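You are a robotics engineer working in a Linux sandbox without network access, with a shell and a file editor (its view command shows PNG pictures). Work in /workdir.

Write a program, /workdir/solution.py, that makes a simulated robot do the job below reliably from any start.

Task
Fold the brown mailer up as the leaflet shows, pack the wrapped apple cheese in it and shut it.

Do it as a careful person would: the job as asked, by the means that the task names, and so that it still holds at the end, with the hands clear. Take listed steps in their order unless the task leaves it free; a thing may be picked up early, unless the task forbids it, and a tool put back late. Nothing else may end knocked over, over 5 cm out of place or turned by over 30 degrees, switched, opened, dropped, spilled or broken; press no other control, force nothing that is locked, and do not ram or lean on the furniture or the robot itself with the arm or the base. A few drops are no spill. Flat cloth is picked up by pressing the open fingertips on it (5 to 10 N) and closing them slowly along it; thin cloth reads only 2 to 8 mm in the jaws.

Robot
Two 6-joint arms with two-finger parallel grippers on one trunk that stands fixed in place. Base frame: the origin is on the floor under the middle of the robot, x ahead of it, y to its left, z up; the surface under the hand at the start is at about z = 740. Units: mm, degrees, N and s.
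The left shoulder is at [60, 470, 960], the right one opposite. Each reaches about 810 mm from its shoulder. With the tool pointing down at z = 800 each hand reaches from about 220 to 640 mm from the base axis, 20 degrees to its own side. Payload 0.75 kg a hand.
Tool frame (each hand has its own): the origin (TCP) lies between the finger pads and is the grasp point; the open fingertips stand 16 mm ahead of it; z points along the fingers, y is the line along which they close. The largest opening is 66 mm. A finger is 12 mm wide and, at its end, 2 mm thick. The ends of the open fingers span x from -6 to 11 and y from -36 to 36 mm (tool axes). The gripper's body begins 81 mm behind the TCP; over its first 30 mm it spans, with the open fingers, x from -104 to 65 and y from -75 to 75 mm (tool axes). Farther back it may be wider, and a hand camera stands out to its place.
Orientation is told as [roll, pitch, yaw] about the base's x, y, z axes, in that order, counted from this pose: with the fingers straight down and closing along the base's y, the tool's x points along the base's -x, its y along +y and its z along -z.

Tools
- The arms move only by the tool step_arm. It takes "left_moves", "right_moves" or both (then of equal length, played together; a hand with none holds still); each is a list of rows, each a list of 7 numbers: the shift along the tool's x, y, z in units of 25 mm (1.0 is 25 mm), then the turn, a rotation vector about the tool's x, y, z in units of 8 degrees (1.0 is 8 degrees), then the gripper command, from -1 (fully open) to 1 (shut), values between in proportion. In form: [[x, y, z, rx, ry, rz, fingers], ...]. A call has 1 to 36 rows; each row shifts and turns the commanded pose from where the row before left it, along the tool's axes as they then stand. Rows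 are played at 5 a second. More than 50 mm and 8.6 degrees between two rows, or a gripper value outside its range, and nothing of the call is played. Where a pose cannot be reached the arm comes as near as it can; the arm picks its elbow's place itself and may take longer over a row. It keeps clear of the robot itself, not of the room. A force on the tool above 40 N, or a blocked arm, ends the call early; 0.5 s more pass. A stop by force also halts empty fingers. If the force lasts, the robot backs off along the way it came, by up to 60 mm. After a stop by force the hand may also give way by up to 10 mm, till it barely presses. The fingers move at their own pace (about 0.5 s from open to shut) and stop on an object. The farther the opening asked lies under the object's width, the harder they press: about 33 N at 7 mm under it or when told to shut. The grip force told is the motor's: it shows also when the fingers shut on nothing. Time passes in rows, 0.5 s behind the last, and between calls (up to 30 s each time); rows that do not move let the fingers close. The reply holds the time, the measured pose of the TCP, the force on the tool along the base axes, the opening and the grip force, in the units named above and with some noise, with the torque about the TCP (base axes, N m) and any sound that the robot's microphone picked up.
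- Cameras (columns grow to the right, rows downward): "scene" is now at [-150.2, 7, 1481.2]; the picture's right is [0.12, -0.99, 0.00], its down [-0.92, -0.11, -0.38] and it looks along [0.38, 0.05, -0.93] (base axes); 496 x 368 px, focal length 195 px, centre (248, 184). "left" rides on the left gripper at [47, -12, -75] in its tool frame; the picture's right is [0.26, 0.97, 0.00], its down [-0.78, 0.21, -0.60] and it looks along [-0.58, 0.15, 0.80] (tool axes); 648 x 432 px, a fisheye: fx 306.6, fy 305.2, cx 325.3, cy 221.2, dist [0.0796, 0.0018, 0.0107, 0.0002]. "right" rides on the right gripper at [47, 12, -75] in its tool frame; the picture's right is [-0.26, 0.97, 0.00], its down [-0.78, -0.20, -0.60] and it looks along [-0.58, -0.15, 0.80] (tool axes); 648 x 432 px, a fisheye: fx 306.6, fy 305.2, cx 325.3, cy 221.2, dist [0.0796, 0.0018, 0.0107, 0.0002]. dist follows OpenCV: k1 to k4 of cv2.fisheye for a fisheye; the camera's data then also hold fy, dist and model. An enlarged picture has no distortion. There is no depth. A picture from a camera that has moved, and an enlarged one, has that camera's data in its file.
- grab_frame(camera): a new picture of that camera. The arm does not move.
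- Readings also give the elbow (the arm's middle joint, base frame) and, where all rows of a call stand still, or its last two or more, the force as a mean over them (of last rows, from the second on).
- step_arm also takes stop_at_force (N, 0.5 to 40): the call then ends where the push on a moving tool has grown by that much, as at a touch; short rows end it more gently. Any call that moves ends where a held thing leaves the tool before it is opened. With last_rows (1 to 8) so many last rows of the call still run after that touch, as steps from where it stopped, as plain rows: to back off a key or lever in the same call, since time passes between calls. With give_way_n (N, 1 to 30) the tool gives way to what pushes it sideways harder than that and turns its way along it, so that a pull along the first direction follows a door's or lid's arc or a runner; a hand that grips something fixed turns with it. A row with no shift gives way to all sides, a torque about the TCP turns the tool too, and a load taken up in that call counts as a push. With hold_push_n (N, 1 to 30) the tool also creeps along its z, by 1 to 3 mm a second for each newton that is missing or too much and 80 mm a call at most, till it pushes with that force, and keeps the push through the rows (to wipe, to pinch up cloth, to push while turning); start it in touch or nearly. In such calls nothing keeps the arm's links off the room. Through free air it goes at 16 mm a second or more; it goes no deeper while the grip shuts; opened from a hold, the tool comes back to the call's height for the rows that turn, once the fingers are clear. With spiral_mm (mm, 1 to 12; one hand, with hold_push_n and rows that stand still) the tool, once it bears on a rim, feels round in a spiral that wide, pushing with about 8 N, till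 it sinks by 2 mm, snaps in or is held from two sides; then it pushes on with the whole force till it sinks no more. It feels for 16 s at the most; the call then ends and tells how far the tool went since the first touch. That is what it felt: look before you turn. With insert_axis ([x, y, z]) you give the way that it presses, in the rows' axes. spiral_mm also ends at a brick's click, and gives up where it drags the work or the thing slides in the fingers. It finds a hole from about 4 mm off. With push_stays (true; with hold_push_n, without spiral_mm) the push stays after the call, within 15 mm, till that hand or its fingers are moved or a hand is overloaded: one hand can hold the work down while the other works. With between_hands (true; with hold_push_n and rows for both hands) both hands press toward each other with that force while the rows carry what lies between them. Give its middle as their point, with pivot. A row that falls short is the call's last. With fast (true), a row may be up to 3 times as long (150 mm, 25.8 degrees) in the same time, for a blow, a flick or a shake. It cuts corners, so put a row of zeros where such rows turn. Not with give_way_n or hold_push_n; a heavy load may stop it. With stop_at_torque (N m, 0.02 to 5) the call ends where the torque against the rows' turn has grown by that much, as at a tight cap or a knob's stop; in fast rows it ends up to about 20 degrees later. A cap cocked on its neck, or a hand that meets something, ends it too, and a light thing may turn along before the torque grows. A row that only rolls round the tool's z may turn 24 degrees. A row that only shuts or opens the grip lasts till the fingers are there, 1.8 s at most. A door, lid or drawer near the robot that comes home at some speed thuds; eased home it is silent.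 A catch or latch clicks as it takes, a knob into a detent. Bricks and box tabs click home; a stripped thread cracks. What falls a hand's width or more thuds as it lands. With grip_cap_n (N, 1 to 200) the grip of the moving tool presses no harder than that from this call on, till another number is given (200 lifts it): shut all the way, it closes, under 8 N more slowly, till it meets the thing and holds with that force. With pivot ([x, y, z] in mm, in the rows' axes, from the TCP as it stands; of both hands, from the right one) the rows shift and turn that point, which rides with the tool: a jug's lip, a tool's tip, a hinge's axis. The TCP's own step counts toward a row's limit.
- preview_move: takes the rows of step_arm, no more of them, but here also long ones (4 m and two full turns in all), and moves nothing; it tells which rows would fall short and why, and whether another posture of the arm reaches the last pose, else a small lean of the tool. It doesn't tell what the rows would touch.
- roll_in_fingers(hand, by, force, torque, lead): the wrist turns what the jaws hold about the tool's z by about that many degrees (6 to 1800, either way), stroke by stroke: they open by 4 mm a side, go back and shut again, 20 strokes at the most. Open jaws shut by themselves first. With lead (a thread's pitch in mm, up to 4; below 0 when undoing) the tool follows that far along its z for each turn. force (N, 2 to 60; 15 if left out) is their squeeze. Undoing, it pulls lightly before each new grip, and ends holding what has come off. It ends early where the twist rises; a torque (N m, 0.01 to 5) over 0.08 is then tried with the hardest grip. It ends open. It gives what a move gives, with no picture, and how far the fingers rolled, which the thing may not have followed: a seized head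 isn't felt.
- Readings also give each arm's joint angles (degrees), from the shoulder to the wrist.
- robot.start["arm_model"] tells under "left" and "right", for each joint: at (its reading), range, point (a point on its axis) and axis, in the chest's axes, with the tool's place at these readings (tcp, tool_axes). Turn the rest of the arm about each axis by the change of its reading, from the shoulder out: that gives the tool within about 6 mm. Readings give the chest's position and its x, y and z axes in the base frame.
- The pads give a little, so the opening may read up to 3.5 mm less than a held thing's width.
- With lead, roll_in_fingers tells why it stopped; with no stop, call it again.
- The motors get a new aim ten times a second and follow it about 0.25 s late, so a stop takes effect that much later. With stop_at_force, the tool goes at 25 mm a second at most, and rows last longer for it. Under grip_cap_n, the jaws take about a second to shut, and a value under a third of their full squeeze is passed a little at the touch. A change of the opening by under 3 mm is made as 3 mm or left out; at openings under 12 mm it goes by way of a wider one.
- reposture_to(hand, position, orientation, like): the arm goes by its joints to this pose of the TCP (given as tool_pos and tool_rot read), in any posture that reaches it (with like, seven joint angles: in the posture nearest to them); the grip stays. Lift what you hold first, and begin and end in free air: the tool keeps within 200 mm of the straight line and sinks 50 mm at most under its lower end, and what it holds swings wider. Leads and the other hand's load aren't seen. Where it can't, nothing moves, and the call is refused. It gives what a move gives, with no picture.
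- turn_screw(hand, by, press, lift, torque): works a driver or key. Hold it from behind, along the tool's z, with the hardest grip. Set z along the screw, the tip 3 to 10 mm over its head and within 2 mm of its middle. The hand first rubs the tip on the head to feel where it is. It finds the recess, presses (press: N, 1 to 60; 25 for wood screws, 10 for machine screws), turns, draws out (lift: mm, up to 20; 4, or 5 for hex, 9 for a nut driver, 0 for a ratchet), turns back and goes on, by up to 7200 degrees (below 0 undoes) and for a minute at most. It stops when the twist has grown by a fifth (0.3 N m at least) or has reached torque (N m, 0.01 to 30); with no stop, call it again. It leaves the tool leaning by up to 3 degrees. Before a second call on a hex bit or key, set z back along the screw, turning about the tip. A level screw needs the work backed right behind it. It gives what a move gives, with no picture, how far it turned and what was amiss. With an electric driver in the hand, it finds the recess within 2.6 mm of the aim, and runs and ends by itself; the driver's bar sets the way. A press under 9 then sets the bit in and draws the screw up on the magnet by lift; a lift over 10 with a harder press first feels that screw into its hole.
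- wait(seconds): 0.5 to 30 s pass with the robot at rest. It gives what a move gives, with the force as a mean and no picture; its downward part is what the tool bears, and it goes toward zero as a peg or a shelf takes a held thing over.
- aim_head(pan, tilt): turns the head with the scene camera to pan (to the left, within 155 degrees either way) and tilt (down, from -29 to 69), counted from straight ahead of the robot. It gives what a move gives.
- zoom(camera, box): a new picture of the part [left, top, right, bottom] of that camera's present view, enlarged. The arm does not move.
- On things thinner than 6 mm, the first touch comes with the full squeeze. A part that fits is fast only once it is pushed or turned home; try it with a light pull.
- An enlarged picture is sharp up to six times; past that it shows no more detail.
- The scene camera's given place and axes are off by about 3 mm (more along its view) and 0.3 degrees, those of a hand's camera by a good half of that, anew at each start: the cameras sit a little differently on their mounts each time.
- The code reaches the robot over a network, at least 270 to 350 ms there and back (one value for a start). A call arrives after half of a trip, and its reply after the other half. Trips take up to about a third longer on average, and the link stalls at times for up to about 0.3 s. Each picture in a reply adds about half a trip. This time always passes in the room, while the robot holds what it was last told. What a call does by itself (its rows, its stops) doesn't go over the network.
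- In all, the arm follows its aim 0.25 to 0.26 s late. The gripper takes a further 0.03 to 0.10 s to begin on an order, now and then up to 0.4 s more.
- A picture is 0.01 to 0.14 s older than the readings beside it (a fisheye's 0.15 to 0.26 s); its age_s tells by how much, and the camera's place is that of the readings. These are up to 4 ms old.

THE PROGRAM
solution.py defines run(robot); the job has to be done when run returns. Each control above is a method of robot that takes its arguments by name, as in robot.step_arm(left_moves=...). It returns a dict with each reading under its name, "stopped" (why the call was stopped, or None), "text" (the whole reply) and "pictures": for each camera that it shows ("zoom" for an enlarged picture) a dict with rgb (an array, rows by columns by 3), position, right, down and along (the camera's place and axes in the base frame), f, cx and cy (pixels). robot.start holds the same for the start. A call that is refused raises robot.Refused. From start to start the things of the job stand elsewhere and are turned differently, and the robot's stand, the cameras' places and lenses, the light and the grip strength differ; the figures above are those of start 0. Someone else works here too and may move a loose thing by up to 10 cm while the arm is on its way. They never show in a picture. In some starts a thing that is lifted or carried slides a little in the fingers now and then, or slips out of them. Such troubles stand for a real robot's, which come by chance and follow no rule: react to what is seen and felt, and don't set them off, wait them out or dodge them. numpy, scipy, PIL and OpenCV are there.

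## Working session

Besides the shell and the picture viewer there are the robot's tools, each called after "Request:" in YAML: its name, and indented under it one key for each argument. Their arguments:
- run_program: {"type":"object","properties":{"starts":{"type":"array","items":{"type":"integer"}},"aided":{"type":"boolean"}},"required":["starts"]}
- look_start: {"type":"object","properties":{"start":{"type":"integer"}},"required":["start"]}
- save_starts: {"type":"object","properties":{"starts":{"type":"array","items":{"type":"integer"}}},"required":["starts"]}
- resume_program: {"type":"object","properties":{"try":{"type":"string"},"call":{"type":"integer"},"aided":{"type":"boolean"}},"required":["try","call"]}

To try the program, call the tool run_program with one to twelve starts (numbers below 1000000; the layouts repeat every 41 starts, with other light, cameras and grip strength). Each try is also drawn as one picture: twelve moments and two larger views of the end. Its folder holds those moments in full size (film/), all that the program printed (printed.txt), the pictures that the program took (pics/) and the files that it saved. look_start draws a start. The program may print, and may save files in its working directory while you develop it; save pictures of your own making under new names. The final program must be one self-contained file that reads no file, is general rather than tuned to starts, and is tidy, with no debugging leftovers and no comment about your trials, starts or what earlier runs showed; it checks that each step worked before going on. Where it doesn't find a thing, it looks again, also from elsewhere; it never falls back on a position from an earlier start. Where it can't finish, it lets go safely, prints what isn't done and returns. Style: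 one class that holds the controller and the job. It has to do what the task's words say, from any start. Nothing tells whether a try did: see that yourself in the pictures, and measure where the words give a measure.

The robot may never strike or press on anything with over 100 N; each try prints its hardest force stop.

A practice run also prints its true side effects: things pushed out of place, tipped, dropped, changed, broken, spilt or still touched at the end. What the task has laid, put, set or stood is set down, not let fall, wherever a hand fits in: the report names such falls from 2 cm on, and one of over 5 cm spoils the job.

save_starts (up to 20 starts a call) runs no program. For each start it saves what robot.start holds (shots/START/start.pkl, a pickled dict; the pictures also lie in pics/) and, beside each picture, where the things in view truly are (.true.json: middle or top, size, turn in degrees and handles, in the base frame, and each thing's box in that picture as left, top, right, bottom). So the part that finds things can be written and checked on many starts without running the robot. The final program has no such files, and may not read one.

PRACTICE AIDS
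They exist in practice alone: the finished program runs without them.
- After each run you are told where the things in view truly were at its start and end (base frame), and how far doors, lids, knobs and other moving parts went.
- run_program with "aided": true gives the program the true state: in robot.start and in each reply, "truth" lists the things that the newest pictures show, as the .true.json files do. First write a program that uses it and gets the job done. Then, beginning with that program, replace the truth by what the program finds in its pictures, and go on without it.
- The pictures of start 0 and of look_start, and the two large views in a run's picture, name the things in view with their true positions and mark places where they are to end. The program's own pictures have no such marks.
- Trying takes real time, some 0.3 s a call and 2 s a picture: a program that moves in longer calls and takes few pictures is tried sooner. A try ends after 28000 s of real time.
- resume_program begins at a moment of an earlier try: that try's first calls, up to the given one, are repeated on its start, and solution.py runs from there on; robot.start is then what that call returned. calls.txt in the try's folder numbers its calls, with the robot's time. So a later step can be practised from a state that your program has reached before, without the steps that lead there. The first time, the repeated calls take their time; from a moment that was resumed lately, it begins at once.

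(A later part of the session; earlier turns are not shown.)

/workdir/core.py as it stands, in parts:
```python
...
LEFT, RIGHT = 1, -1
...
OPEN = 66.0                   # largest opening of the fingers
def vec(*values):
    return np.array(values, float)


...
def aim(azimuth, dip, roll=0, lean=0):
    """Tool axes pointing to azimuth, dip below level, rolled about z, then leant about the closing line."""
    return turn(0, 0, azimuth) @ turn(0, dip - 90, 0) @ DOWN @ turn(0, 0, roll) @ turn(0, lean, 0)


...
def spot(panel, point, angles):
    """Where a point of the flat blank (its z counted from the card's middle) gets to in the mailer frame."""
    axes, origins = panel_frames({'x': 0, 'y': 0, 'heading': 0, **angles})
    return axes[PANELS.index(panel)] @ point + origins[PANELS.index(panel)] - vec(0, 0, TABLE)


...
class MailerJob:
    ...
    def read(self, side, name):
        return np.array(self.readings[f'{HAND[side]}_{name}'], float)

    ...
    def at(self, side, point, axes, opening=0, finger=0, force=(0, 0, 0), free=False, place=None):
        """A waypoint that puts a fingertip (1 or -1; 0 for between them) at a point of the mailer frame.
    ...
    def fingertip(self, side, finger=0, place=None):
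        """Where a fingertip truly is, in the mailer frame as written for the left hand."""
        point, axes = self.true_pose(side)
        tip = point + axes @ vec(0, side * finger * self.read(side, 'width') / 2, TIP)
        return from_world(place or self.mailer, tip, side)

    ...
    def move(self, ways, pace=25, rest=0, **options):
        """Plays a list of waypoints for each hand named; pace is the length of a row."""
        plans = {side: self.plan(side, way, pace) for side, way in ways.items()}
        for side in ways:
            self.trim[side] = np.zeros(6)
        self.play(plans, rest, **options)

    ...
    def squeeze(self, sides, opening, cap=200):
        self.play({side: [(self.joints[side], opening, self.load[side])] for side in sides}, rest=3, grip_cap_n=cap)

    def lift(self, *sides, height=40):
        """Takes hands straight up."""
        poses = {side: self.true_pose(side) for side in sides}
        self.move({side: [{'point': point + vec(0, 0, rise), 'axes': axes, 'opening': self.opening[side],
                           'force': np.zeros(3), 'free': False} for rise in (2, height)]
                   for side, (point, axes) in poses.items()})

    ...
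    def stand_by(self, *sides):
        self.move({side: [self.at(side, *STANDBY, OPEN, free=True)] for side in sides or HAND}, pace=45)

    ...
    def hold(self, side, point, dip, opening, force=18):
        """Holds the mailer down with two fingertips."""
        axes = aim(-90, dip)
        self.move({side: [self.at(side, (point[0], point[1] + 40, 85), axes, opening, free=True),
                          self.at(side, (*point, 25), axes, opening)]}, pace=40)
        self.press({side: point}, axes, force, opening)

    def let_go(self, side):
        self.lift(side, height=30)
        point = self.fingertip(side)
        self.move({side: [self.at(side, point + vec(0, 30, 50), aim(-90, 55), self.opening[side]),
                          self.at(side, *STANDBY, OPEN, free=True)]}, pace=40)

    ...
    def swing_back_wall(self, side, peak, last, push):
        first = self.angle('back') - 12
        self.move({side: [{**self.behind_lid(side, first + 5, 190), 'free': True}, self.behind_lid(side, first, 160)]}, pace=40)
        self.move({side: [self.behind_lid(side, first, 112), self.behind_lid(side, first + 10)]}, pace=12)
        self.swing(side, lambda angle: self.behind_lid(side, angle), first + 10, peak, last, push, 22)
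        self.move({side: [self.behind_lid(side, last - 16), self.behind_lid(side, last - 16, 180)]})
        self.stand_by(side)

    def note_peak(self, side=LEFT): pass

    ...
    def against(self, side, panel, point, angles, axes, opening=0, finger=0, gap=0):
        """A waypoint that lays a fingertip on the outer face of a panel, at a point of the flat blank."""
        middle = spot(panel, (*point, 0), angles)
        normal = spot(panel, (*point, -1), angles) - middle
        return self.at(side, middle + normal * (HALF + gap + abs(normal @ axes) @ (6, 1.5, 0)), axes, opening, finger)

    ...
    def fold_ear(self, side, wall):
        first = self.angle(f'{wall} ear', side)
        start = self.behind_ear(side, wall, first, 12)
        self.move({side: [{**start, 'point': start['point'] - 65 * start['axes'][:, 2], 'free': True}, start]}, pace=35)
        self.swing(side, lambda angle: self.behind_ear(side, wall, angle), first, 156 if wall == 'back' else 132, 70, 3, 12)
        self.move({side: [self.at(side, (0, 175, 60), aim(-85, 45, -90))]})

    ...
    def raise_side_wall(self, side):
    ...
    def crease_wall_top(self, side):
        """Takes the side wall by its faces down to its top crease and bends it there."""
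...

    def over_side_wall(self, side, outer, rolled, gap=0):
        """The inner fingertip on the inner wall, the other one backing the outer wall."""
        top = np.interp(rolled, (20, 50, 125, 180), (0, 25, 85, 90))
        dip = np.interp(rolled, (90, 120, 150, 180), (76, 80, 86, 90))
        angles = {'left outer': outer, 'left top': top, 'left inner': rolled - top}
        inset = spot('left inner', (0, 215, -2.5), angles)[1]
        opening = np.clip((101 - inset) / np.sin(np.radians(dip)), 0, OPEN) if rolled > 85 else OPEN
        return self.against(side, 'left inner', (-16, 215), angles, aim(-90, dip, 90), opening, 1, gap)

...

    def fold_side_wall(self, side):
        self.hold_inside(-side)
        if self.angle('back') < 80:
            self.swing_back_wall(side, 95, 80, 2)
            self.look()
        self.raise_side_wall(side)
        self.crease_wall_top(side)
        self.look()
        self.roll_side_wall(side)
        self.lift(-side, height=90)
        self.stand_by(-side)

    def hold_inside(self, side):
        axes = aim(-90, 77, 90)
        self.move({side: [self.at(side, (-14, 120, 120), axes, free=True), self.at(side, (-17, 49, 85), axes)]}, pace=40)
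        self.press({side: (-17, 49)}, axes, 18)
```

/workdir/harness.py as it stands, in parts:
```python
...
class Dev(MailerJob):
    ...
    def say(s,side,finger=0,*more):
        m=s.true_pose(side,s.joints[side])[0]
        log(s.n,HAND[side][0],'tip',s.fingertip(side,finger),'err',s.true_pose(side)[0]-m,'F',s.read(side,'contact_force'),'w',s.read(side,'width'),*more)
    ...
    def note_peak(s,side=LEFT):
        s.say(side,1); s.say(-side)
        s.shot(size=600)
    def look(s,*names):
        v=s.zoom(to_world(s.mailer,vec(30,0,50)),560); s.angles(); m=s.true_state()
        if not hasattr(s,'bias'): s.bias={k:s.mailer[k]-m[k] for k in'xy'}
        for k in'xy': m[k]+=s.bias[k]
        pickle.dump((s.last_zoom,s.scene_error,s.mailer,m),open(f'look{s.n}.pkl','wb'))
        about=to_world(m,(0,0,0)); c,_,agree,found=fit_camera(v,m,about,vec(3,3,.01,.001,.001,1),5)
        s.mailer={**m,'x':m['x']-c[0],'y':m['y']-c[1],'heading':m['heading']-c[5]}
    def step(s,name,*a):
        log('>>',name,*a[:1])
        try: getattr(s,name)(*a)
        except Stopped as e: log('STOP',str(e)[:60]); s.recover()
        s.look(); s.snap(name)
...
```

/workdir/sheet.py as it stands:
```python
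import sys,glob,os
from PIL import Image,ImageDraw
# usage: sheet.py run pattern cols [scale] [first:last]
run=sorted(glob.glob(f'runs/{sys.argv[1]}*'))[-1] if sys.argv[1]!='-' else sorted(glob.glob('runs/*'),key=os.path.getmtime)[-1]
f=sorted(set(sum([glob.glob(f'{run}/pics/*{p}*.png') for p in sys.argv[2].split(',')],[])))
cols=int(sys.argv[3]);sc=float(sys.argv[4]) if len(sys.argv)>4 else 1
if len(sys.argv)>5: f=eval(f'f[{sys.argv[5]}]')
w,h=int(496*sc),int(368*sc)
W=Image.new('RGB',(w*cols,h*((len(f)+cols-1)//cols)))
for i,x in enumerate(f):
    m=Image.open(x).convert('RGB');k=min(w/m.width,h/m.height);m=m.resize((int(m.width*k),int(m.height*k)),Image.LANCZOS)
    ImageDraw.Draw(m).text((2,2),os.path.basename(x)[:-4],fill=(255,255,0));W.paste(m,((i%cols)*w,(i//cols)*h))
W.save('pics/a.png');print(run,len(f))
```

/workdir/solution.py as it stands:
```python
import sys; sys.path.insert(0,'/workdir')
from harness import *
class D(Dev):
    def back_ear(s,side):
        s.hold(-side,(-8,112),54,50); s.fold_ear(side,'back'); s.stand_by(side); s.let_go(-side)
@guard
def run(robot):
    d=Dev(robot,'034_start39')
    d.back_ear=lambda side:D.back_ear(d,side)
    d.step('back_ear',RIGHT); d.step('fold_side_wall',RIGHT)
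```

```bash
cd /workdir && cat dr.py l.sh && cat col.py && cat dry.py | head -80
```

```text
"""dry run of solution.py with clearance report per step; EFFECT gives the angles that each step leaves"""
import sys,dry,harness
from dry import *
import solution,col
EFFECT={'crease_inner_wall':{'{} inner':20},'crease_back_wall':{'back':12},'raise_back_wall':{'back':44},'crease_front_wall':{'front':20},'overbend_front_wall':{'front':80},'overbend_back_wall':{'back':80,'lid':5},
'fold_ears':{'{} front ear':75,'{} back ear':75},'raise_side_wall':{'{} outer':45},'roll_side_wall':{'{} outer':90,'{} top':90,'{} inner':90,'{} front ear':90,'{} back ear':90,'front':86,'back':86},'fold_wing':{'{} wing':75},'fold_tuck':{'tuck':80}}
d=Dry(39); d.real=d.mailer={'x':float(sys.argv[1]) if len(sys.argv)>1 else 330.,'y':0.,'heading':0.}
if len(sys.argv)>2: d.mailer.update(eval(sys.argv[2]))
for s in HAND:
    w=d.at(s,*STANDBY); d.joints[s]=d.joints_for(s,w['point'],w['axes']); d.command[s]=arm_chain(s,d.joints[s])[:2]
d.sync(); solution.Dev=lambda *a:d
for h in HAND.values(): d.readings[h+'_grip_force']=0
d.look=lambda *a:d.mailer.update({'left outer':44,'right outer':44}) if d.label=='fold_side_wall' else None; d.note_peak=d.note_crease=lambda *a:None
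rd=d.read; d.read=lambda s,n:np.array(60.) if n=='width' and d.opening[s]==0 and d.label.startswith(('crease','pack')) else rd(s,n)
def step(name,*a):
    d.path=[]; d.label=name; getattr(d,name)(*a); W={}
    for i,(l,st,m,c) in enumerate(d.path):
        if i%2: continue
        for k,v in col.clear({s:(*arm_chain(s,q)[:2],60 if w==0 and name.startswith(('crease','pack')) else w) for s,(q,w) in st.items()},m,4).items(): W.setdefault(k,[]).append((v,i))
    q=np.array([[p[1][s][0] for s in HAND] for p in d.path])
    print(name,a,len(q),'rows q5min',q[:,:,4].min(0).round(),'|q4,q6|max',abs(q[:,:,3::2]).max((0,1)).round(),'; '.join(f'{a}/{b} {min(v)[0]:.0f}@{v[0][1]}-{v[-1][1]}' for (a,b),v in W.items()))
    d.mailer={**d.mailer,**{k.format(HAND[a[0]] if a else ''):v for k,v in EFFECT.get(name,{}).items()}}; d.real=d.mailer
d.step=step
solution.run(None)
# usage: sh l.sh [cols] : logs of the latest run batch
n=$(ls -d runs/*/ | tail -1 | cut -c6-8)
for r in runs/${n}_*; do echo "#### $r"; cut -c1-${1:-200} $r/log.txt; done
"""approximate clearance checker (dev)"""
from core import *
from scipy.spatial import cKDTree
from scipy.ndimage import distance_transform_edt
DT=[distance_transform_edt(s==0)/2 for s in STENCILS]
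def box(x,y,z,h=6):
    g=np.stack(np.meshgrid(*[np.linspace(a,b,2+int(abs(b-a)/h)) for a,b in(x,y,z)],indexing='ij'),-1)
    m=np.ones(g.shape[:3],bool); m[1:-1,1:-1,1:-1]=0; return g[m]
def parts(side,w):
    P={}
    for f in(1,-1):
        pts=[box((-6-.3*d,6+.3*d),(f*w/2,f*(w/2+2+.4*min(d,72))),(16-d,16-d),4) for d in np.arange(0,92,3.)]
        pts=np.concatenate(pts); n=f*side
        P[f'tip{n:+d}']=pts[pts[:,2]>0]; P[f'fin{n:+d}']=pts[pts[:,2]<=0]
    P['rail']=np.r_[box((-18,18),(-75,75),(-77,-97)),box((-32,32),(-45,45),(-77,-111))]
    P['d405']=np.r_[box((-104,-58),(-22,22),(-81,-125)),box((-60,-30),(-12,12),(-100,-125))]
    P['eye']=box((38,65),(-12*side-9,-12*side+9),(-68,-100))
    P['body']=box((-32,32),(-32,32),(-111,-235),8)
    return P
def cloud(side,p,R,w,q=None):
    P={k:p+v@R.T for k,v in parts(side,w).items()}
    q=arm_joints(side,p,R) if q is None else q
    if q is not None:
        o=arm_chain(side,q)[2]; a,b=o[2],o[3]; u=(b-a)/300; v=np.cross(u,(0,0,1)); v/=np.linalg.norm(v); n=np.cross(u,v)
        P['arm']=np.array([a+u*t+28*(v*np.cos(k)+n*np.sin(k)) for t in range(0,301,15) for k in np.arange(0,6.28,.6)])
    return P
def clear(poses,mailer,lim=8,skip=('tip',)):
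    """poses: side->(point,axes,opening)"""
    C={s:cloud(s,*v) for s,v in poses.items()}; out={}
    A,O=panel_frames(mailer)
    for s,P in C.items():
        for k,pts in P.items():
            n=HAND[s][0]+'.'+k
            if not k.startswith(skip):
                out[n,'table']=pts[:,2].min()-TABLE
                for i,name in enumerate(PANELS):
                    l=(pts-O[i])@A[i]; c=np.clip(np.round((l[:,:2]+STENCIL_ORIGIN)*2),0,vec(*STENCIL_SIZE)-1).astype(int)
                    out[n,name]=np.hypot(DT[i][c[:,0],c[:,1]],l[:,2]).min()-HALF
            out[n,'plate']=np.hypot(np.maximum(pts[:,0]-180,0),np.maximum(abs(pts[:,2]-814)-19,0)).min()
    if len(C)==2:
        for k,a in C[LEFT].items():
            t=cKDTree(a)
            for j,b in C[RIGHT].items(): out['l.'+k,'r.'+j]=t.query(b,distance_upper_bound=30)[0].min()-8
    return {k:v for k,v in out.items() if v<lim}
def sweep(items,lim=8):
    """items: (tag,{side:waypoint},mailer) -> worst clearances"""
    worst={}; qs={}
    for tag,ways,m in items:
        for s,w in ways.items():
            q=arm_joints(s,w['point'],w['axes'])
            if q is None: print('UNREACHABLE',tag,HAND[s])
            else: qs.setdefault(s,[]).append(q)
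        for k,v in clear({s:(w['point'],w['axes'],w['opening']) for s,w in ways.items()},m,lim).items():
            worst.setdefault(k,[]).append((v,tag))
    print('  ',{HAND[s][0]:f'q5 {np.min(q,0)[4]:.0f}..{np.max(q,0)[4]:.0f} q4 {np.min(q,0)[3]:.0f}..{np.max(q,0)[3]:.0f} q6 {np.min(q,0)[5]:.0f}..{np.max(q,0)[5]:.0f}' for s,q in qs.items()})
    print('  ','; '.join(f'{a}/{b} {min(v)[0]:.0f}@{v[0][1]}'+(f'-{v[-1][1]}' if len(v)>1 else '') for (a,b),v in worst.items()))
class J(MailerJob):
    def __init__(s,x=330): s.mailer={'x':x,'y':0,'heading':0}
"""offline dry run: ideal arms, no pictures"""
import harness,builtins,pickle,json,types,sys
from harness import *
harness._f.append(sys.stdout)
class Dry(Dev):
    def __init__(s,n=39):
        st=pickle.load(open(f'/workdir/shots/{n}/start.pkl','rb')); s.n=0; s.truth={}; s.path=[]; s.label=''
        MailerJob.__init__(s,types.SimpleNamespace(start=st)); s.readings=dict(st)
        th={}
        for c in('scene','left','right'): th.update({t['name']:t for t in json.load(open(f'/workdir/shots/{n}/pics/000_{c}.true.json'))['things']})
        P=lambda t:{'x':t['centre'][0],'y':t['centre'][1],'heading':t['yaw']+90}
        s.real=P(th['brown mailer']); s.realcheese=P(th['wrapped apple cheese']); s.mailer=dict(s.real); s.cheese=dict(s.realcheese)
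        for side in HAND: s.joints[side]=s.read_joints(side); s.command[side]=s.read_pose(side)
    def call(s,tool,**a): s.n+=1; s.sync(); return {'stopped':None,'text':''}
    def sync(s):
        for side,h in HAND.items():
            p,R=arm_chain(side,s.joints[side])[:2]
            s.readings.update({h+'_tool_pos':p,h+'_tool_rot':Rotation.from_matrix(R@DOWN).as_euler('xyz',True),h+'_joint angles':np.insert(s.joints[side],2,0),h+'_width':s.opening[side]})
    def reposture(s,side,p,R): super().reposture(side,p,R); s.sync()
    def play(s,plans,rest=0,**o):
        for i in range(max(map(len,plans.values()))):
            s.path.append((s.label,{side:(plans[side][min(i,len(plans[side])-1)][:2] if side in plans else (s.joints[side],s.opening[side])) for side in HAND},dict(s.mailer),dict(s.cheese)))
        return super().play(plans,rest,**o)
    def find_blank(s,level=False): s.mailer=dict(s.real); return True
    def find_cheese(s): s.cheese=dict(s.realcheese); return True
    def sight(s,side): s.sightings[side].append(0); return True
    def hand_view(s,side): return None,None
    def holds_cheese(s): s.realcheese=dict(s.waiting); return True
    def slide(s,points,stations): super().slide(points,stations); s.real={**s.real,**stations[-1]}; s.mailer=dict(s.real)
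    def snap(s,name): pass
    def shot(s,*a,**k): pass
    def zoom(s,*a,**k): pass
    def say(s,*a): pass
core.fit_cheese=lambda v,p,span:(p,99)
if __name__=='__main__':
    for n in range(41):
        d=Dry(n); c=d.cheese
        d.choose_places=lambda:None; d.get_ready()
        d.bench={'x':float(np.clip(c['x']+350-325,290,WORK_X)),'y':0,'heading':0}; d.waiting={'x':590,'y':max(-330,c['y']-165),'heading':0}
        try:
            for st in('clear_cheese','place_blank','calibrate'): getattr(d,st)()
            q=np.array([[p[1][s][0] for s in HAND] for p in d.path]); print(n,len(q),'q5min',q[:,:,4].min(0).round(),end=' | ')
        except RuntimeError as e: print('\n',n,st,e)
```

Request:
resume_program:
  try: "034_start39"
  call: 279
  aided: true

```text
start 39: the program ran to its end; ended at 543 s after 17 calls; force stops 0; side effects: none; picture: runs/036_start39/film.png
truly, at the start (base frame, mm): brown mailer middle [320.0, 117.0, 741.0], turned -89.0 degrees; wrapped apple cheese middle [266.0, -230.0, 756.0], turned -92.0 degrees; brown mailer inside top [324.0, 117.0, 743.0], turned -89.0 degrees; brown mailer left outer wall middle [316.0, 247.0, 741.0], turned to 0.0 degrees (shut 90.0, open 0.0); brown mailer right inner wall middle [325.0, -82.0, 741.0], turned to 0.0 degrees (shut 90.0, open 0.0); brown mailer back wall middle [413.0, 120.0, 741.0], turned to -0.0 degrees (shut 90.0, open 0.0); brown mailer right wall top middle [324.0, -47.0, 741.0], turned to 0.0 degrees (shut 90.0, open 0.0); brown mailer front wall middle [227.0, 115.0, 741.0], turned to 0.0 degrees (shut 90.0, open 0.0); brown mailer right front ear middle [231.0, -7.0, 741.0], turned to -0.0 degrees (shut 90.0, open 0.0); brown mailer right outer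 wall middle [323.0, -13.0, 741.0], turned to 0.0 degrees (shut 90.0, open 0.0); brown mailer left back ear middle [408.0, 242.0, 741.0], turned to 0.0 degrees (shut 90.0, open 0.0); brown mailer left wall top middle [315.0, 282.0, 741.0], turned to 0.0 degrees (shut 90.0, open 0.0); brown mailer left front ear middle [225.0, 237.0, 741.0], turned to -0.0 degrees (shut 90.0, open 0.0); brown mailer left inner wall middle [314.0, 316.0, 741.0], turned to 0.0 degrees (shut 90.0, open 0.0); brown mailer right back ear middle [414.0, -3.0, 741.0], turned to 0.0 degrees (shut 90.0, open 0.0); brown mailer lid middle [504.0, 122.0, 741.0], turned to 0.0 degrees (shut 90.0, open 0.0)
truly, at the end (base frame, mm): brown mailer middle [398.0, -3.0, 742.0], turned -90.0 degrees; wrapped apple cheese middle [592.0, -325.0, 756.0], turned -97.0 degrees; brown mailer inside top [402.0, -3.0, 743.0], turned -90.0 degrees; brown mailer left inner wall middle [399.0, 195.0, 752.0], turned to 18.1 degrees (shut 90.0, open 0.0); brown mailer right inner wall middle [398.0, -200.0, 752.0], turned to 17.8 degrees (shut 90.0, open 0.0); brown mailer left wall top middle [398.0, 162.0, 742.0], turned to 0.6 degrees (shut 90.0, open 0.0); brown mailer right wall top middle [398.0, -168.0, 742.0], turned to 1.2 degrees (shut 90.0, open 0.0); brown mailer left outer wall middle [398.0, 127.0, 742.0], turned to -0.0 degrees (shut 90.0, open 0.0); brown mailer right outer wall middle [398.0, -133.0, 742.0], turned to 0.2 degrees (shut 90.0, open 0.0); brown mailer left back ear middle [452.0, 102.0, 780.0], turned to 69.7 degrees (shut 90.0, open 0.0); brown mailer right lid wing middle [519.0, -113.0, 850.0], turned to 0.1 degrees (shut 90.0, open 0.0); brown mailer left front ear middle [358.0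, 96.0, 776.0], turned to 82.0 degrees (shut 90.0, open 0.0); brown mailer right back ear middle [451.0, -102.0, 781.0], turned to 82.0 degrees (shut 90.0, open 0.0); brown mailer right front ear middle [358.0, -101.0, 776.0], turned to 82.8 degrees (shut 90.0, open 0.0); brown mailer left lid wing middle [519.0, 107.0, 851.0], turned to 1.3 degrees (shut 90.0, open 0.0); brown mailer lid middle [519.0, -3.0, 849.0], turned to 0.6 degrees (shut 90.0, open 0.0)
truly, parts that move: brown mailer left outer wall turns from 90 (shut) to 0 (open) degrees: 0 at the start, 0 to 0.1 on the way, -0 at the end; brown mailer right inner wall turns from 90 (shut) to 0 (open) degrees: 0 at the start, 0 to 17.8 on the way, 17.8 at the end; brown mailer back wall turns from 90 (shut) to 0 (open) degrees: -0 at the start, -0 to 68.8 on the way, 61.1 at the end; brown mailer right wall top turns from 90 (shut) to 0 (open) degrees: 0 at the start, 0 to 1.2 on the way, 1.2 at the end; brown mailer front wall turns from 90 (shut) to 0 (open) degrees: 0 at the start, 0 to 82.9 on the way, 79.9 at the end; brown mailer right front ear turns from 90 (shut) to 0 (open) degrees: -0 at the start, -0 to 87 on the way, 82.8 at the end; brown mailer right outer wall turns from 90 (shut) to 0 (open) degrees: 0 at the start, 0 to 0.2 on the way, 0.2 at the end; brown mailer left back ear turns from 90 (shut) to 0 (open) degrees: 0 at the start, 0 to 74.9 on the way, 69.7 at the end
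```

```bash
cd /workdir && sh l.sh 220; cat runs/036_start39/printed.txt | head; cat runs/036_start39/calls.txt | tail -20 | cut -c1-150
```

```text
#### runs/036_start39
resumed at call 279 509.3 509.3
>> back_ear -1
288 r tip [43.3 57.6 20.1] err [ 2.5  1.4 -0.1] F [-5.4 -4.4  2.7] w 0.0
288 l tip [ -6.7 111.5   8.1] err [ 0.3  0.  -0.5] F [-2.1  1.5 14.3] w 51.5
   ang 289 {Rinner: 18, back: 47, front: 83, Rfront ear: 87, Lback ear: 70, Lfront ear: 82, Linner: 18, Rback ear: 143} [398.0, -2.0, 742.0] 0.0 0
   ang 295 {Rinner: 18, back: 61, front: 80, Rfront ear: 83, Lback ear: 70, Lfront ear: 82, Linner: 18, Rback ear: 82} [398.0, -3.0, 742.0] 0.0 0
Traceback (most recent call last):
  File "/workdir/harness.py", line 71, in run
    try: f(robot)
         ~^^^^^^^
  File "solution.py", line 10, in run
    d.step('back_ear',RIGHT); d.step('fold_side_wall',RIGHT)
    ~~~~~~^^^^^^^^^^^^^^^^^^
  File "/workdir/harness.py", line 65, in step
    s.look(); s.snap(name)
              ~~~~~~^^^^^^
  File "/workdir/harness.py", line 31, in snap
    pickle.dump(d,open(f'snap{s.n}.pkl','wb')); log(f'== {name}: call {s.n} t {s.readings["time_s"]}',*[s.mailer[k] for k in('x','y','heading')])
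    ~~~~~~~~~~~^^^^^^^^^^^^^^^^^^^^^^^^^^^^^^^
AttributeError: Can't get local object 'run.<locals>.<lambda>'

277 507.5 s step_arm
278 507.8 s zoom
279 509.3 s wait
280 513.3 s step_arm
281 514.3 s step_arm
282 515.3 s step_arm
283 516.3 s step_arm
284 517.3 s step_arm
285 518.5 s step_arm
286 520.0 s step_arm
287 522.2 s step_arm
288 527.8 s step_arm
289 528.1 s zoom
290 531.5 s step_arm
291 533.1 s step_arm
292 534.9 s step_arm
293 536.9 s step_arm
294 541.1 s step_arm
295 541.4 s zoom
296 542.9 s wait
```

```bash
cd /workdir && cat > solution.py <<'E'
import sys; sys.path.insert(0,'/workdir')
from harness import *
def back_ear(s,side):
    s.hold(-side,(-8,112),54,50); s.fold_ear(side,'back'); s.stand_by(side); s.let_go(-side)
Dev.back_ear=back_ear
@guard
def run(robot):
    d=Dev(robot,'034_start39')
    d.step('back_ear',RIGHT); d.step('fold_side_wall',RIGHT)
E
```

```text
(no output)
```

Request:
resume_program:
  try: "034_start39"
  call: 279
  aided: true

```text
start 39: the program ran to its end; ended at 654 s after 68 calls; force stops 0; side effects: none; picture: runs/037_start39/film.png
truly, at the start (base frame, mm): brown mailer middle [320.0, 117.0, 741.0], turned -89.0 degrees; wrapped apple cheese middle [266.0, -230.0, 756.0], turned -92.0 degrees; brown mailer inside top [324.0, 117.0, 743.0], turned -89.0 degrees; brown mailer left outer wall middle [316.0, 247.0, 741.0], turned to 0.0 degrees (shut 90.0, open 0.0); brown mailer right inner wall middle [325.0, -82.0, 741.0], turned to 0.0 degrees (shut 90.0, open 0.0); brown mailer back wall middle [413.0, 120.0, 741.0], turned to -0.0 degrees (shut 90.0, open 0.0); brown mailer right wall top middle [324.0, -47.0, 741.0], turned to 0.0 degrees (shut 90.0, open 0.0); brown mailer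 front wall middle [227.0, 115.0, 741.0], turned to 0.0 degrees (shut 90.0, open 0.0); brown mailer right front ear middle [231.0, -7.0, 741.0], turned to -0.0 degrees (shut 90.0, open 0.0); brown mailer right outer wall middle [323.0, -13.0, 741.0], turned to 0.0 degrees (shut 90.0, open 0.0); brown mailer left back ear middle [408.0, 242.0, 741.0], turned to 0.0 degrees (shut 90.0, open 0.0); brown mailer left wall top middle [315.0, 282.0, 741.0], turned to 0.0 degrees (shut 90.0, open 0.0); brown mailer left front ear middle [225.0, 237.0, 741.0], turned to -0.0 degrees (shut 90.0, open 0.0); brown mailer left inner wall middle [314.0, 316.0, 741.0], turned to 0.0 degrees (shut 90.0, open 0.0); brown mailer right back ear middle [414.0, -3.0, 741.0], turned to 0.0 degrees (shut 90.0, open 0.0); brown mailer lid middle [504.0, 122.0, 741.0], turned to 0.0 degrees (shut 90.0, open 0.0)
truly, at the end (base frame, mm): brown mailer middle [395.0, -1.0, 741.0], turned -90.0 degrees; wrapped apple cheese middle [592.0, -325.0, 756.0], turned -97.0 degrees; brown mailer inside top [399.0, -1.0, 743.0], turned -90.0 degrees; brown mailer left inner wall middle [396.0, 197.0, 752.0], turned to 18.1 degrees (shut 90.0, open 0.0); brown mailer left wall top middle [396.0, 164.0, 742.0], turned to 0.6 degrees (shut 90.0, open 0.0); brown mailer right wall top middle [394.0, -121.0, 804.0], turned to 34.2 degrees (shut 90.0, open 0.0); brown mailer right inner wall middle [394.0, -102.0, 832.0], turned to 21.8 degrees (shut 90.0, open 0.0); brown mailer left outer wall middle [396.0, 129.0, 742.0], turned to 0.0 degrees (shut 90.0, open 0.0); brown mailer right outer wall middle [394.0, -111.0, 771.0], turned to 69.0 degrees (shut 90.0, open 0.0); brown mailer left back ear middle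 [451.0, 103.0, 781.0], turned to 69.6 degrees (shut 90.0, open 0.0); brown mailer left front ear middle [348.0, 98.0, 780.0], turned to 81.9 degrees (shut 90.0, open 0.0); brown mailer left lid wing middle [520.0, 109.0, 848.0], turned to 1.3 degrees (shut 90.0, open 0.0); brown mailer right lid wing middle [519.0, -112.0, 848.0], turned to 1.4 degrees (shut 90.0, open 0.0); brown mailer right back ear middle [448.0, -95.0, 782.0], turned to 92.3 degrees (shut 90.0, open 0.0); brown mailer right front ear middle [347.0, -94.0, 780.0], turned to 93.2 degrees (shut 90.0, open 0.0); brown mailer front wall middle [322.0, 0.0, 771.0], turned to 68.5 degrees (shut 90.0, open 0.0)
truly, parts that move: brown mailer left outer wall turns from 90 (shut) to 0 (open) degrees: 0 at the start, 0 to 0.3 on the way, 0 at the end; brown mailer right inner wall turns from 90 (shut) to 0 (open) degrees: 0 at the start, 0 to 35.2 on the way, 21.8 at the end; brown mailer back wall turns from 90 (shut) to 0 (open) degrees: -0 at the start, -0 to 92.2 on the way, 58.7 at the end; brown mailer right wall top turns from 90 (shut) to 0 (open) degrees: 0 at the start, -1.5 to 62.3 on the way, 34.2 at the end; brown mailer front wall turns from 90 (shut) to 0 (open) degrees: 0 at the start, 0 to 82.9 on the way, 68.5 at the end; brown mailer right front ear turns from 90 (shut) to 0 (open) degrees: -0 at the start, -0 to 158.3 on the way, 93.2 at the end; brown mailer right outer wall turns from 90 (shut) to 0 (open) degrees: 0 at the start, 0 to 122.2 on the way, 69 at the end; brown mailer left back ear turns from 90 (shut) to 0 (open) degrees: 0 at the start, 0 to 74.5 on the way, 69.6 at the end
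```

```bash
cd /workdir && sh l.sh 200; python3 sheet.py - zoom 5 0.64
```

```text
#### runs/037_start39
resumed at call 279 509.3 509.3
>> back_ear -1
288 r tip [42.7 57.7 19.8] err [ 1.9  1.2 -0.5] F [-7.1 -4.7  2.9] w 0.0
288 l tip [-10.6 114.5   8.9] err [-0.4  1.   0.2] F [ 2.2 -1.9 10.3] w 50.8
   ang 289 {Rinner: 18, back: 47, front: 83, Rfront ear: 86, Lback ear: 70, Lfront ear: 82, Linner: 18, Rback ear: 143} [397.0, -2.0, 742.0] 0.0 0
   ang 295 {Rinner: 18, back: 61, front: 80, Rfront ear: 83, Lback ear: 70, Lfront ear: 82, Linner: 18, Rback ear: 82} [397.0, -2.0, 742.0] 0.0 0
== back_ear: call 296 t 543.2 392.8 -4.8 0.2
>> fold_side_wall -1
306 r tip [57.9 72.  83.6] err [ 0.6  0.  -1.2] F [ 5.5  1.6 -4.5] w 0.0
306 l tip [-20.9  50.9   3.9] err [-2.1  0.1  0.6] F [ 3.9 -3.9 13.4] w 0.0
   ang 307 {Rinner: 18, back: 92, front: 80, Rfront ear: 83, Lback ear: 70, Lfront ear: 82, Linner: 18, Rback ear: 82, Rlid wing: 4} [395.0, -2.0, 741.0] -1.0 0
   ang 311 {Rinner: 18, back: 84, front: 80, Rfront ear: 83, Lback ear: 70, Lfront ear: 82, Linner: 18, Rback ear: 82} [395.0, -2.0, 741.0] -1.0 0
316 r tip [ -8.7  75.8 110. ] err [ 1.   2.3 -0.5] F [-4.3 -5.1  3.1] w 65.7
316 l tip [-19.8  51.2   3.5] err [-2.2  0.3  0.1] F [ 2.5 -2.4 13.4] w 0.0
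   ang 317 {Rinner: 35, back: 82, Rtop: 8, front: 80, Rfront ear: 88, Router: 84, Lback ear: 70, Lfront ear: 82, Linner: 18, Rback ear: 88} [394.0, -2.0, 741.0] -1.0 0
321 r tip [-11.8 143.   41.6] err [ 0.4 -0.8 -1.8] F [0.2 0.2 5.5] w 2.3
321 l tip [-19.3  52.    3.4] err [-1.8  1.1  0.1] F [ 1.9 -2.8 13.2] w 0.0
   ang 322 {Rinner: 8, back: 82, front: 80, Rfront ear: 83, Router: 42, Lback ear: 70, Lfront ear: 82, Linner: 18, Rback ear: 82} [394.0, -1.0, 741.0] -1.0 0
323 r tip [-10.3 158.4  18.3] err [ 1.7 -3.1 -2. ] F [-7.6 -8.6  4.5] w 3.3
323 l tip [-19.3  52.    3.4] err [-1.8  1.1  0.1] F [ 2.7 -1.9 14.8] w 0.0
   ang 324 {Rinner: 8, back: 82, Rtop: 62, front: 80, Rfront ear: 83, Router: 16, Lback ear: 70, Lfront ear: 82, Linner: 18, Rback ear: 82} [395.0, -1.0, 741.0] -1.0 0
   ang 328 {Rinner: 16, back: 82, Rtop: 32, front: 80, Rfront ear: 83, Router: 39, Lback ear: 70, Lfront ear: 82, Linner: 18, Rback ear: 82} [395.0, -1.0, 741.0] 0.0 0
331 r tip [-13.9  37.   81.2] err [ 2.1  8.4 19.1] F [-9.1 -9.  18.3] w 56.8
331 l tip [-19.7  51.2   2.9] err [-2.2  1.6 -0.4] F [ 1.9 -2.5 13. ] w 0.0
   ang 332 {Rinner: 23, back: 80, Rtop: 52, front: 80, Rfront ear: 107, Router: 93, Lback ear: 70, Lfront ear: 82, Linner: 18, Rback ear: 108} [395.0, -1.0, 741.0] 0.0 0
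333 r tip [-13.7  37.6  71. ] err [ 2.2 21.1 38.6] F [-12.6 -10.3  33.2] w 41.2
333 l tip [-19.4  51.    3. ] err [-1.9  1.4 -0.3] F [ 2.2 -2.5 12.6] w 0.0
   ang 334 {Rinner: 22, back: 69, Rtop: 58, front: 69, Rfront ear: 150, Router: 106, Lback ear: 70, Lfront ear: 82, Linner: 18, Rback ear: 150} [395.0, -1.0, 741.0] 0.0 0
335 r tip [-13.8  48.4  63.7] err [ 2.  27.6 42.5] F [-12.5  -8.2  33.7] w 22.8
335 l tip [-18.9  50.5   3.5] err [-1.5  0.9  0.1] F [ 1.  -2.8 13.2] w 0.0
   ang 336 {Rinner: 22, back: 60, Rtop: 61, front: 60, Rfront ear: 155, Router: 112, Lback ear: 70, Lfront ear: 82, Linner: 18, Rback ear: 154} [395.0, -1.0, 741.0] 0.0 0
337 r tip [-13.4  54.4  59.7] err [ 2.2 33.6 41.4] F [-2.4  4.  29.9] w 10.2
337 l tip [-19.2  50.7   3.4] err [-1.8  1.1  0.1] F [ 1.2 -2.3 12.4] w 0.0
   ang 338 {Rinner: 22, back: 52, Rtop: 57, front: 52, Rfront ear: 158, Router: 118, Lback ear: 70, Lfront ear: 82, Linner: 18, Rback ear: 156} [395.0, -1.0, 741.0] 0.0 0
339 r tip [-12.5  61.   55.6] err [ 2.9 32.1 37.8] F [-3.8  3.5 24.8] w 0.0
339 l tip [-19.2  50.7   3.4] err [-1.8  1.1  0.1] F [ 2.  -2.1 14.9] w 0.0
   ang 340 {Rinner: 22, back: 46, Rtop: 62, front: 47, Rfront ear: 158, Router: 122, Lback ear: 70, Lfront ear: 82, Linner: 18, Rback ear: 156} [395.0, -1.0, 741.0] 0.0 0
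   ang 346 {Rinner: 22, back: 59, Rtop: 34, front: 68, Rfront ear: 93, Router: 69, Lback ear: 70, Lfront ear: 82, Linner: 18, Rback ear: 92} [395.0, -1.0, 741.0] 0.0 0
== fold_side_wall: call 347 t 654.2 390.5 -4.4 -0.6
runs/037_start39 14
```

View /workdir/pics/a.png

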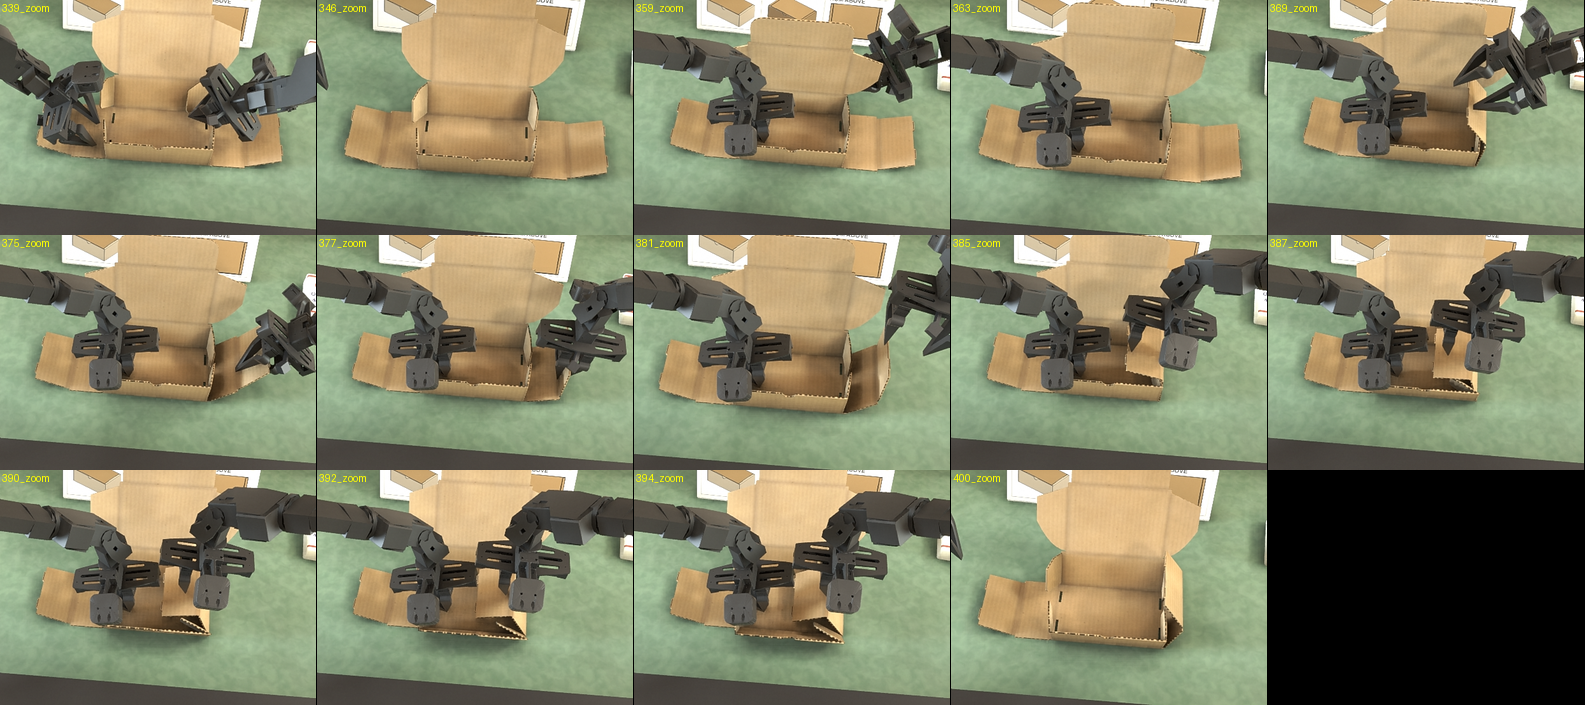

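```bash
cd /workdir && python3 - <<'E'
s=open('core.py').read()
a=s.index('    def over_side_wall'); b=s.index('    def fold_side_wall')
s=s[:a]+'''    def over_side_wall(self, side, rolled, outer=None, gap=0):
        """The inner fingertip on the inner wall; the other one comes down outside and backs the outer wall."""
        top = np.interp(rolled, (20, 50, 125, 180), (0, 30, 80, 88))
        dip = np.interp(rolled, (90, 120, 150, 180), (76, 80, 86, 90))
        outer = outer or np.interp(rolled, (100, 160), (82, 90))
        angles = {'left outer': outer, 'left top': top, 'left inner': rolled - top}
        inset = spot('left inner', (0, 208, -2.5), angles)[1]
        opening = np.clip(np.interp(rolled, (105, 135, 160), (130, 104, 100)) - inset, 0, OPEN)
        return self.against(side, 'left inner', (-16, 208), angles, aim(-90, dip, 90), opening, 1, gap)

    def roll_side_wall(self, side):
        outer, rolled = self.angle('outer', side), self.angle('top', side) + self.angle('inner', side)
        start = self.over_side_wall(side, rolled, outer, 25)
        self.move({side: [{**start, 'point': start['point'] + vec(0, 0, 35), 'free': True}, start]}, pace=35)
        self.move({side: [self.over_side_wall(side, rolled, angle, gap)
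                          for angle, gap in zip(np.linspace(outer, 82, 6), (4, 3, 2, 1, 0, 0))]}, pace=14)
        self.note_peak(side)
        for a, b in ((rolled, 100), (100, 135), (135, 160), (160, 180)):
            self.move({side: [self.over_side_wall(side, angle) for angle in np.linspace(a, b, 6)]}, pace=10)
            self.note_peak(side)
        self.squeeze([side], 0, 200)
        self.note_peak(side)
        self.squeeze([side], min(self.read(side, 'width') + 20, OPEN))
        self.lift(side, height=80)
        self.stand_by(side)

'''+s[b:]
open('core.py','w').write(s)
s=open('harness.py').read()
s=s.replace("        s.say(side,1); s.say(-side)\n","        s.say(side,1,s.fingertip(side,-1))\n")
open('harness.py','w').write(s)
E
cat > solution.py <<'E'
import sys; sys.path.insert(0,'/workdir')
from harness import *
def prep(s,side):
    s.hold_inside(-side); s.swing_back_wall(side,97,80,2); s.look(); s.raise_side_wall(side); s.crease_wall_top(side)
Dev.prep=prep
@guard
def run(robot):
    d=Dev(robot,'037_start39')
    d.step('prep',RIGHT); d.step('roll_side_wall',RIGHT)
E
```

```text
(no output)
```

Request:
resume_program:
  try: "037_start39"
  call: 296
  aided: true

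```text
start 39: the program ran to its end; ended at 648 s after 51 calls; force stops 0; side effects: parcel box is still touched; picture: runs/038_start39/film.png
truly, at the start (base frame, mm): brown mailer middle [320.0, 117.0, 741.0], turned -89.0 degrees; wrapped apple cheese middle [266.0, -230.0, 756.0], turned -92.0 degrees; brown mailer inside top [324.0, 117.0, 743.0], turned -89.0 degrees; brown mailer left outer wall middle [316.0, 247.0, 741.0], turned to 0.0 degrees (shut 90.0, open 0.0); brown mailer right inner wall middle [325.0, -82.0, 741.0], turned to 0.0 degrees (shut 90.0, open 0.0); brown mailer back wall middle [413.0, 120.0, 741.0], turned to -0.0 degrees (shut 90.0, open 0.0); brown mailer right wall top middle [324.0, -47.0, 741.0], turned to 0.0 degrees (shut 90.0, open 0.0); brown mailer front wall middle [227.0, 115.0, 741.0], turned to 0.0 degrees (shut 90.0, open 0.0); brown mailer right front ear middle [231.0, -7.0, 741.0], turned to -0.0 degrees (shut 90.0, open 0.0); brown mailer right outer wall middle [323.0, -13.0, 741.0], turned to 0.0 degrees (shut 90.0, open 0.0); brown mailer left back ear middle [408.0, 242.0, 741.0], turned to 0.0 degrees (shut 90.0, open 0.0); brown mailer left wall top middle [315.0, 282.0, 741.0], turned to 0.0 degrees (shut 90.0, open 0.0); brown mailer left front ear middle [225.0, 237.0, 741.0], turned to -0.0 degrees (shut 90.0, open 0.0); brown mailer left inner wall middle [314.0, 316.0, 741.0], turned to 0.0 degrees (shut 90.0, open 0.0); brown mailer right back ear middle [414.0, -3.0, 741.0], turned to 0.0 degrees (shut 90.0, open 0.0); brown mailer lid middle [504.0, 122.0, 741.0], turned to 0.0 degrees (shut 90.0, open 0.0)
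truly, at the end (base frame, mm): brown mailer middle [395.0, -2.0, 741.0], turned -91.0 degrees; wrapped apple cheese middle [592.0, -325.0, 756.0], turned -97.0 degrees; brown mailer inside top [399.0, -2.0, 743.0], turned -91.0 degrees; brown mailer left front ear middle [358.0, 98.0, 775.0], turned to 81.9 degrees (shut 90.0, open 0.0); brown mailer front wall middle [329.0, -1.0, 773.0], turned to 83.3 degrees (shut 90.0, open 0.0); brown mailer left outer wall middle [397.0, 128.0, 742.0], turned to 0.0 degrees (shut 90.0, open 0.0); brown mailer left back ear middle [436.0, 102.0, 775.0], turned to 69.5 degrees (shut 90.0, open 0.0); brown mailer back wall middle [460.0, -3.0, 773.0], turned to 82.3 degrees (shut 90.0, open 0.0); brown mailer left wall top middle [397.0, 163.0, 742.0], turned to 0.6 degrees (shut 90.0, open 0.0); brown mailer left inner wall middle [398.0, 196.0, 752.0], turned to 18.1 degrees (shut 90.0, open 0.0); brown mailer left lid wing middle [473.0, 107.0, 865.0], turned to 1.3 degrees (shut 90.0, open 0.0); brown mailer lid middle [471.0, -3.0, 864.0], turned to 1.2 degrees (shut 90.0, open 0.0); brown mailer right front ear middle [355.0, -99.0, 775.0], turned to 82.9 degrees (shut 90.0, open 0.0); brown mailer right wall top middle [392.0, -140.0, 794.0], turned to 34.2 degrees (shut 90.0, open 0.0); brown mailer right back ear middle [432.0, -101.0, 775.0], turned to 82.2 degrees (shut 90.0, open 0.0); brown mailer right outer wall middle [393.0, -120.0, 766.0], turned to 50.5 degrees (shut 90.0, open 0.0)
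truly, parts that move: brown mailer left outer wall turns from 90 (shut) to 0 (open) degrees: 0 at the start, 0 to 0.3 on the way, 0 at the end; brown mailer right inner wall turns from 90 (shut) to 0 (open) degrees: 0 at the start, 0 to 118.9 on the way, 66.3 at the end; brown mailer back wall turns from 90 (shut) to 0 (open) degrees: -0 at the start, -0 to 92.2 on the way, 82.3 at the end; brown mailer right wall top turns from 90 (shut) to 0 (open) degrees: 0 at the start, -1.6 to 63.2 on the way, 34.2 at the end; brown mailer front wall turns from 90 (shut) to 0 (open) degrees: 0 at the start, 0 to 83.3 on the way, 83.3 at the end; brown mailer right front ear turns from 90 (shut) to 0 (open) degrees: -0 at the start, -0 to 107 on the way, 82.9 at the end; brown mailer right outer wall turns from 90 (shut) to 0 (open) degrees: 0 at the start, 0 to 91.8 on the way, 50.5 at the end; brown mailer left back ear turns from 90 (shut) to 0 (open) degrees: 0 at the start, 0 to 74.5 on the way, 69.5 at the end
```

```bash
cd /workdir && sh l.sh 200 | tail -20; python3 sheet.py - zoom 4 0.7 -8:
```

```text
   ang 322 {Rinner: 9, back: 82, front: 80, Rfront ear: 83, Router: 43, Lback ear: 70, Lfront ear: 82, Linner: 18, Rback ear: 82} [395.0, -2.0, 741.0] -1.0 0
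323 r tip [-10.8 158.1  18.7] err [ 1.2 -2.9 -1.6] F [-7.4 -8.5  5.4] w 3.3 [-10.8 154.9  19.3]
   ang 324 {Rinner: 8, back: 82, Rtop: 62, front: 80, Rfront ear: 83, Router: 17, Lback ear: 70, Lfront ear: 82, Linner: 18, Rback ear: 82} [395.0, -2.0, 741.0] -1.0 0
   ang 328 {Rinner: 16, back: 82, Rtop: 32, front: 80, Rfront ear: 83, Router: 39, Lback ear: 70, Lfront ear: 82, Linner: 18, Rback ear: 82} [395.0, -2.0, 741.0] -1.0 0
== prep: call 329 t 613.6 390.4 -5.1 -1.2
>> roll_side_wall -1
331 r tip [-14.1  82.6 101.2] err [ 1.8 -1.5 -1.2] F [-6.  -7.   0.9] w 48.5 [-14.2 129.6  89.5]
   ang 332 {Rinner: 26, back: 81, Rtop: 40, front: 80, Rfront ear: 85, Router: 71, Lback ear: 70, Lfront ear: 82, Linner: 18, Rback ear: 85} [395.0, -2.0, 741.0] -1.0 0
333 r tip [-12.6  62.   69.4] err [3.4 0.1 1.4] F [-5.3 -6.   2.9] w 64.7 [-12.4 125.1  55.2]
   ang 334 {Rinner: 41, back: 80, Rtop: 63, front: 80, Rfront ear: 86, Router: 73, Lback ear: 70, Lfront ear: 82, Linner: 18, Rback ear: 86} [395.0, -2.0, 741.0] -1.0 0
335 r tip [-12.8  57.4  50.2] err [3.3 5.8 8.6] F [-5.4 -6.2  8.9] w 40.9 [-12.5  97.9  44.5]
   ang 336 {Rinner: 80, back: 80, Rtop: 40, front: 83, Rfront ear: 105, Router: 92, Lback ear: 70, Lfront ear: 82, Linner: 18, Rback ear: 98} [395.0, -2.0, 741.0] -1.0 0
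337 r tip [-12.   75.3  32.9] err [3.8 0.1 4.2] F [-3.7 -6.7  7.9] w 23.8 [-12.   99.   31.6]
   ang 338 {Rinner: 98, back: 81, Rtop: 58, front: 83, Rfront ear: 90, Router: 89, Lback ear: 70, Lfront ear: 82, Linner: 18, Rback ear: 90} [395.0, -2.0, 741.0] -1.0 0
339 r tip [-11.6  86.2  29.1] err [4.3 1.3 4.2] F [-5.6 -7.3  7.1] w 12.9 [-11.6  99.1  29.1]
   ang 340 {Rinner: 114, back: 82, Rtop: 60, front: 83, Rfront ear: 90, Router: 90, Lback ear: 70, Lfront ear: 82, Linner: 18, Rback ear: 90} [395.0, -2.0, 741.0] -1.0 0
341 r tip [-12.   90.1  28.2] err [ 3.8 -0.2  3.3] F [-0.4 -1.9  8. ] w 8.2 [-12.1  98.3  28.3]
   ang 342 {Rinner: 119, back: 82, Rtop: 61, front: 83, Rfront ear: 90, Router: 90, Lback ear: 70, Lfront ear: 82, Linner: 18, Rback ear: 90} [395.0, -2.0, 741.0] -1.0 0
   ang 346 {Rinner: 66, back: 82, Rtop: 34, front: 83, Rfront ear: 83, Router: 50, Lback ear: 70, Lfront ear: 82, Linner: 18, Rback ear: 82} [395.0, -2.0, 741.0] -1.0 0
== roll_side_wall: call 347 t 647.8 390.5 -5.3 -1.1
runs/038_start39 8
```

View /workdir/pics/a.png

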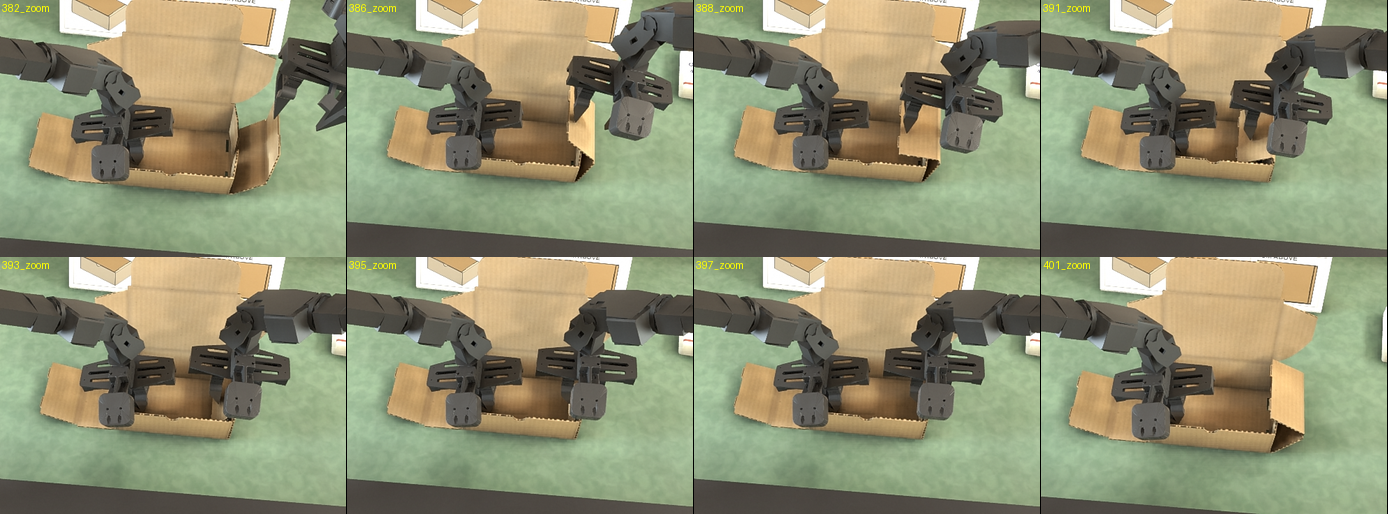

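```bash
cd /workdir && cat > solution.py <<'E'
import sys; sys.path.insert(0,'/workdir')
from harness import *
def roll(self,side):
    outer, rolled = self.angle('outer', side), self.angle('top', side) + self.angle('inner', side)
    start = self.over_side_wall(side, rolled, outer, 25)
    self.move({side: [{**start, 'point': start['point'] + vec(0, 0, 35), 'free': True}, start]}, pace=35)
    self.move({side: [self.over_side_wall(side, rolled, angle, gap)
                      for angle, gap in zip(np.linspace(outer, 82, 6), (4, 3, 2, 1, 0, 0))]}, pace=14)
    self.move({side: [self.over_side_wall(side, angle) for angle in np.linspace(rolled, 180, 16)]}, pace=10)
    self.note_peak(side)
    z=self.fingertip(side)[2]
    for cap,f in((8,14),(8,22),(16,28),(200,30)):
        self.squeeze([side],0,cap)
        self.move({side:[self.at(side,(-16,95,z-3),aim(-90,90,90),force=(0,0,-f))]},rest=3); self.note_peak(side)
        self.move({side:[self.at(side,(-16,95,self.fingertip(side)[2]),aim(-90,90,90))]})
    self.squeeze([side], min(self.read(side, 'width') + 20, OPEN))
    self.lift(side, height=80)
    self.stand_by(side)
Dev.roll=roll
@guard
def run(robot):
    d=Dev(robot,'038_start39')
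    d.step('roll',RIGHT)
E
```

```text
(no output)
```

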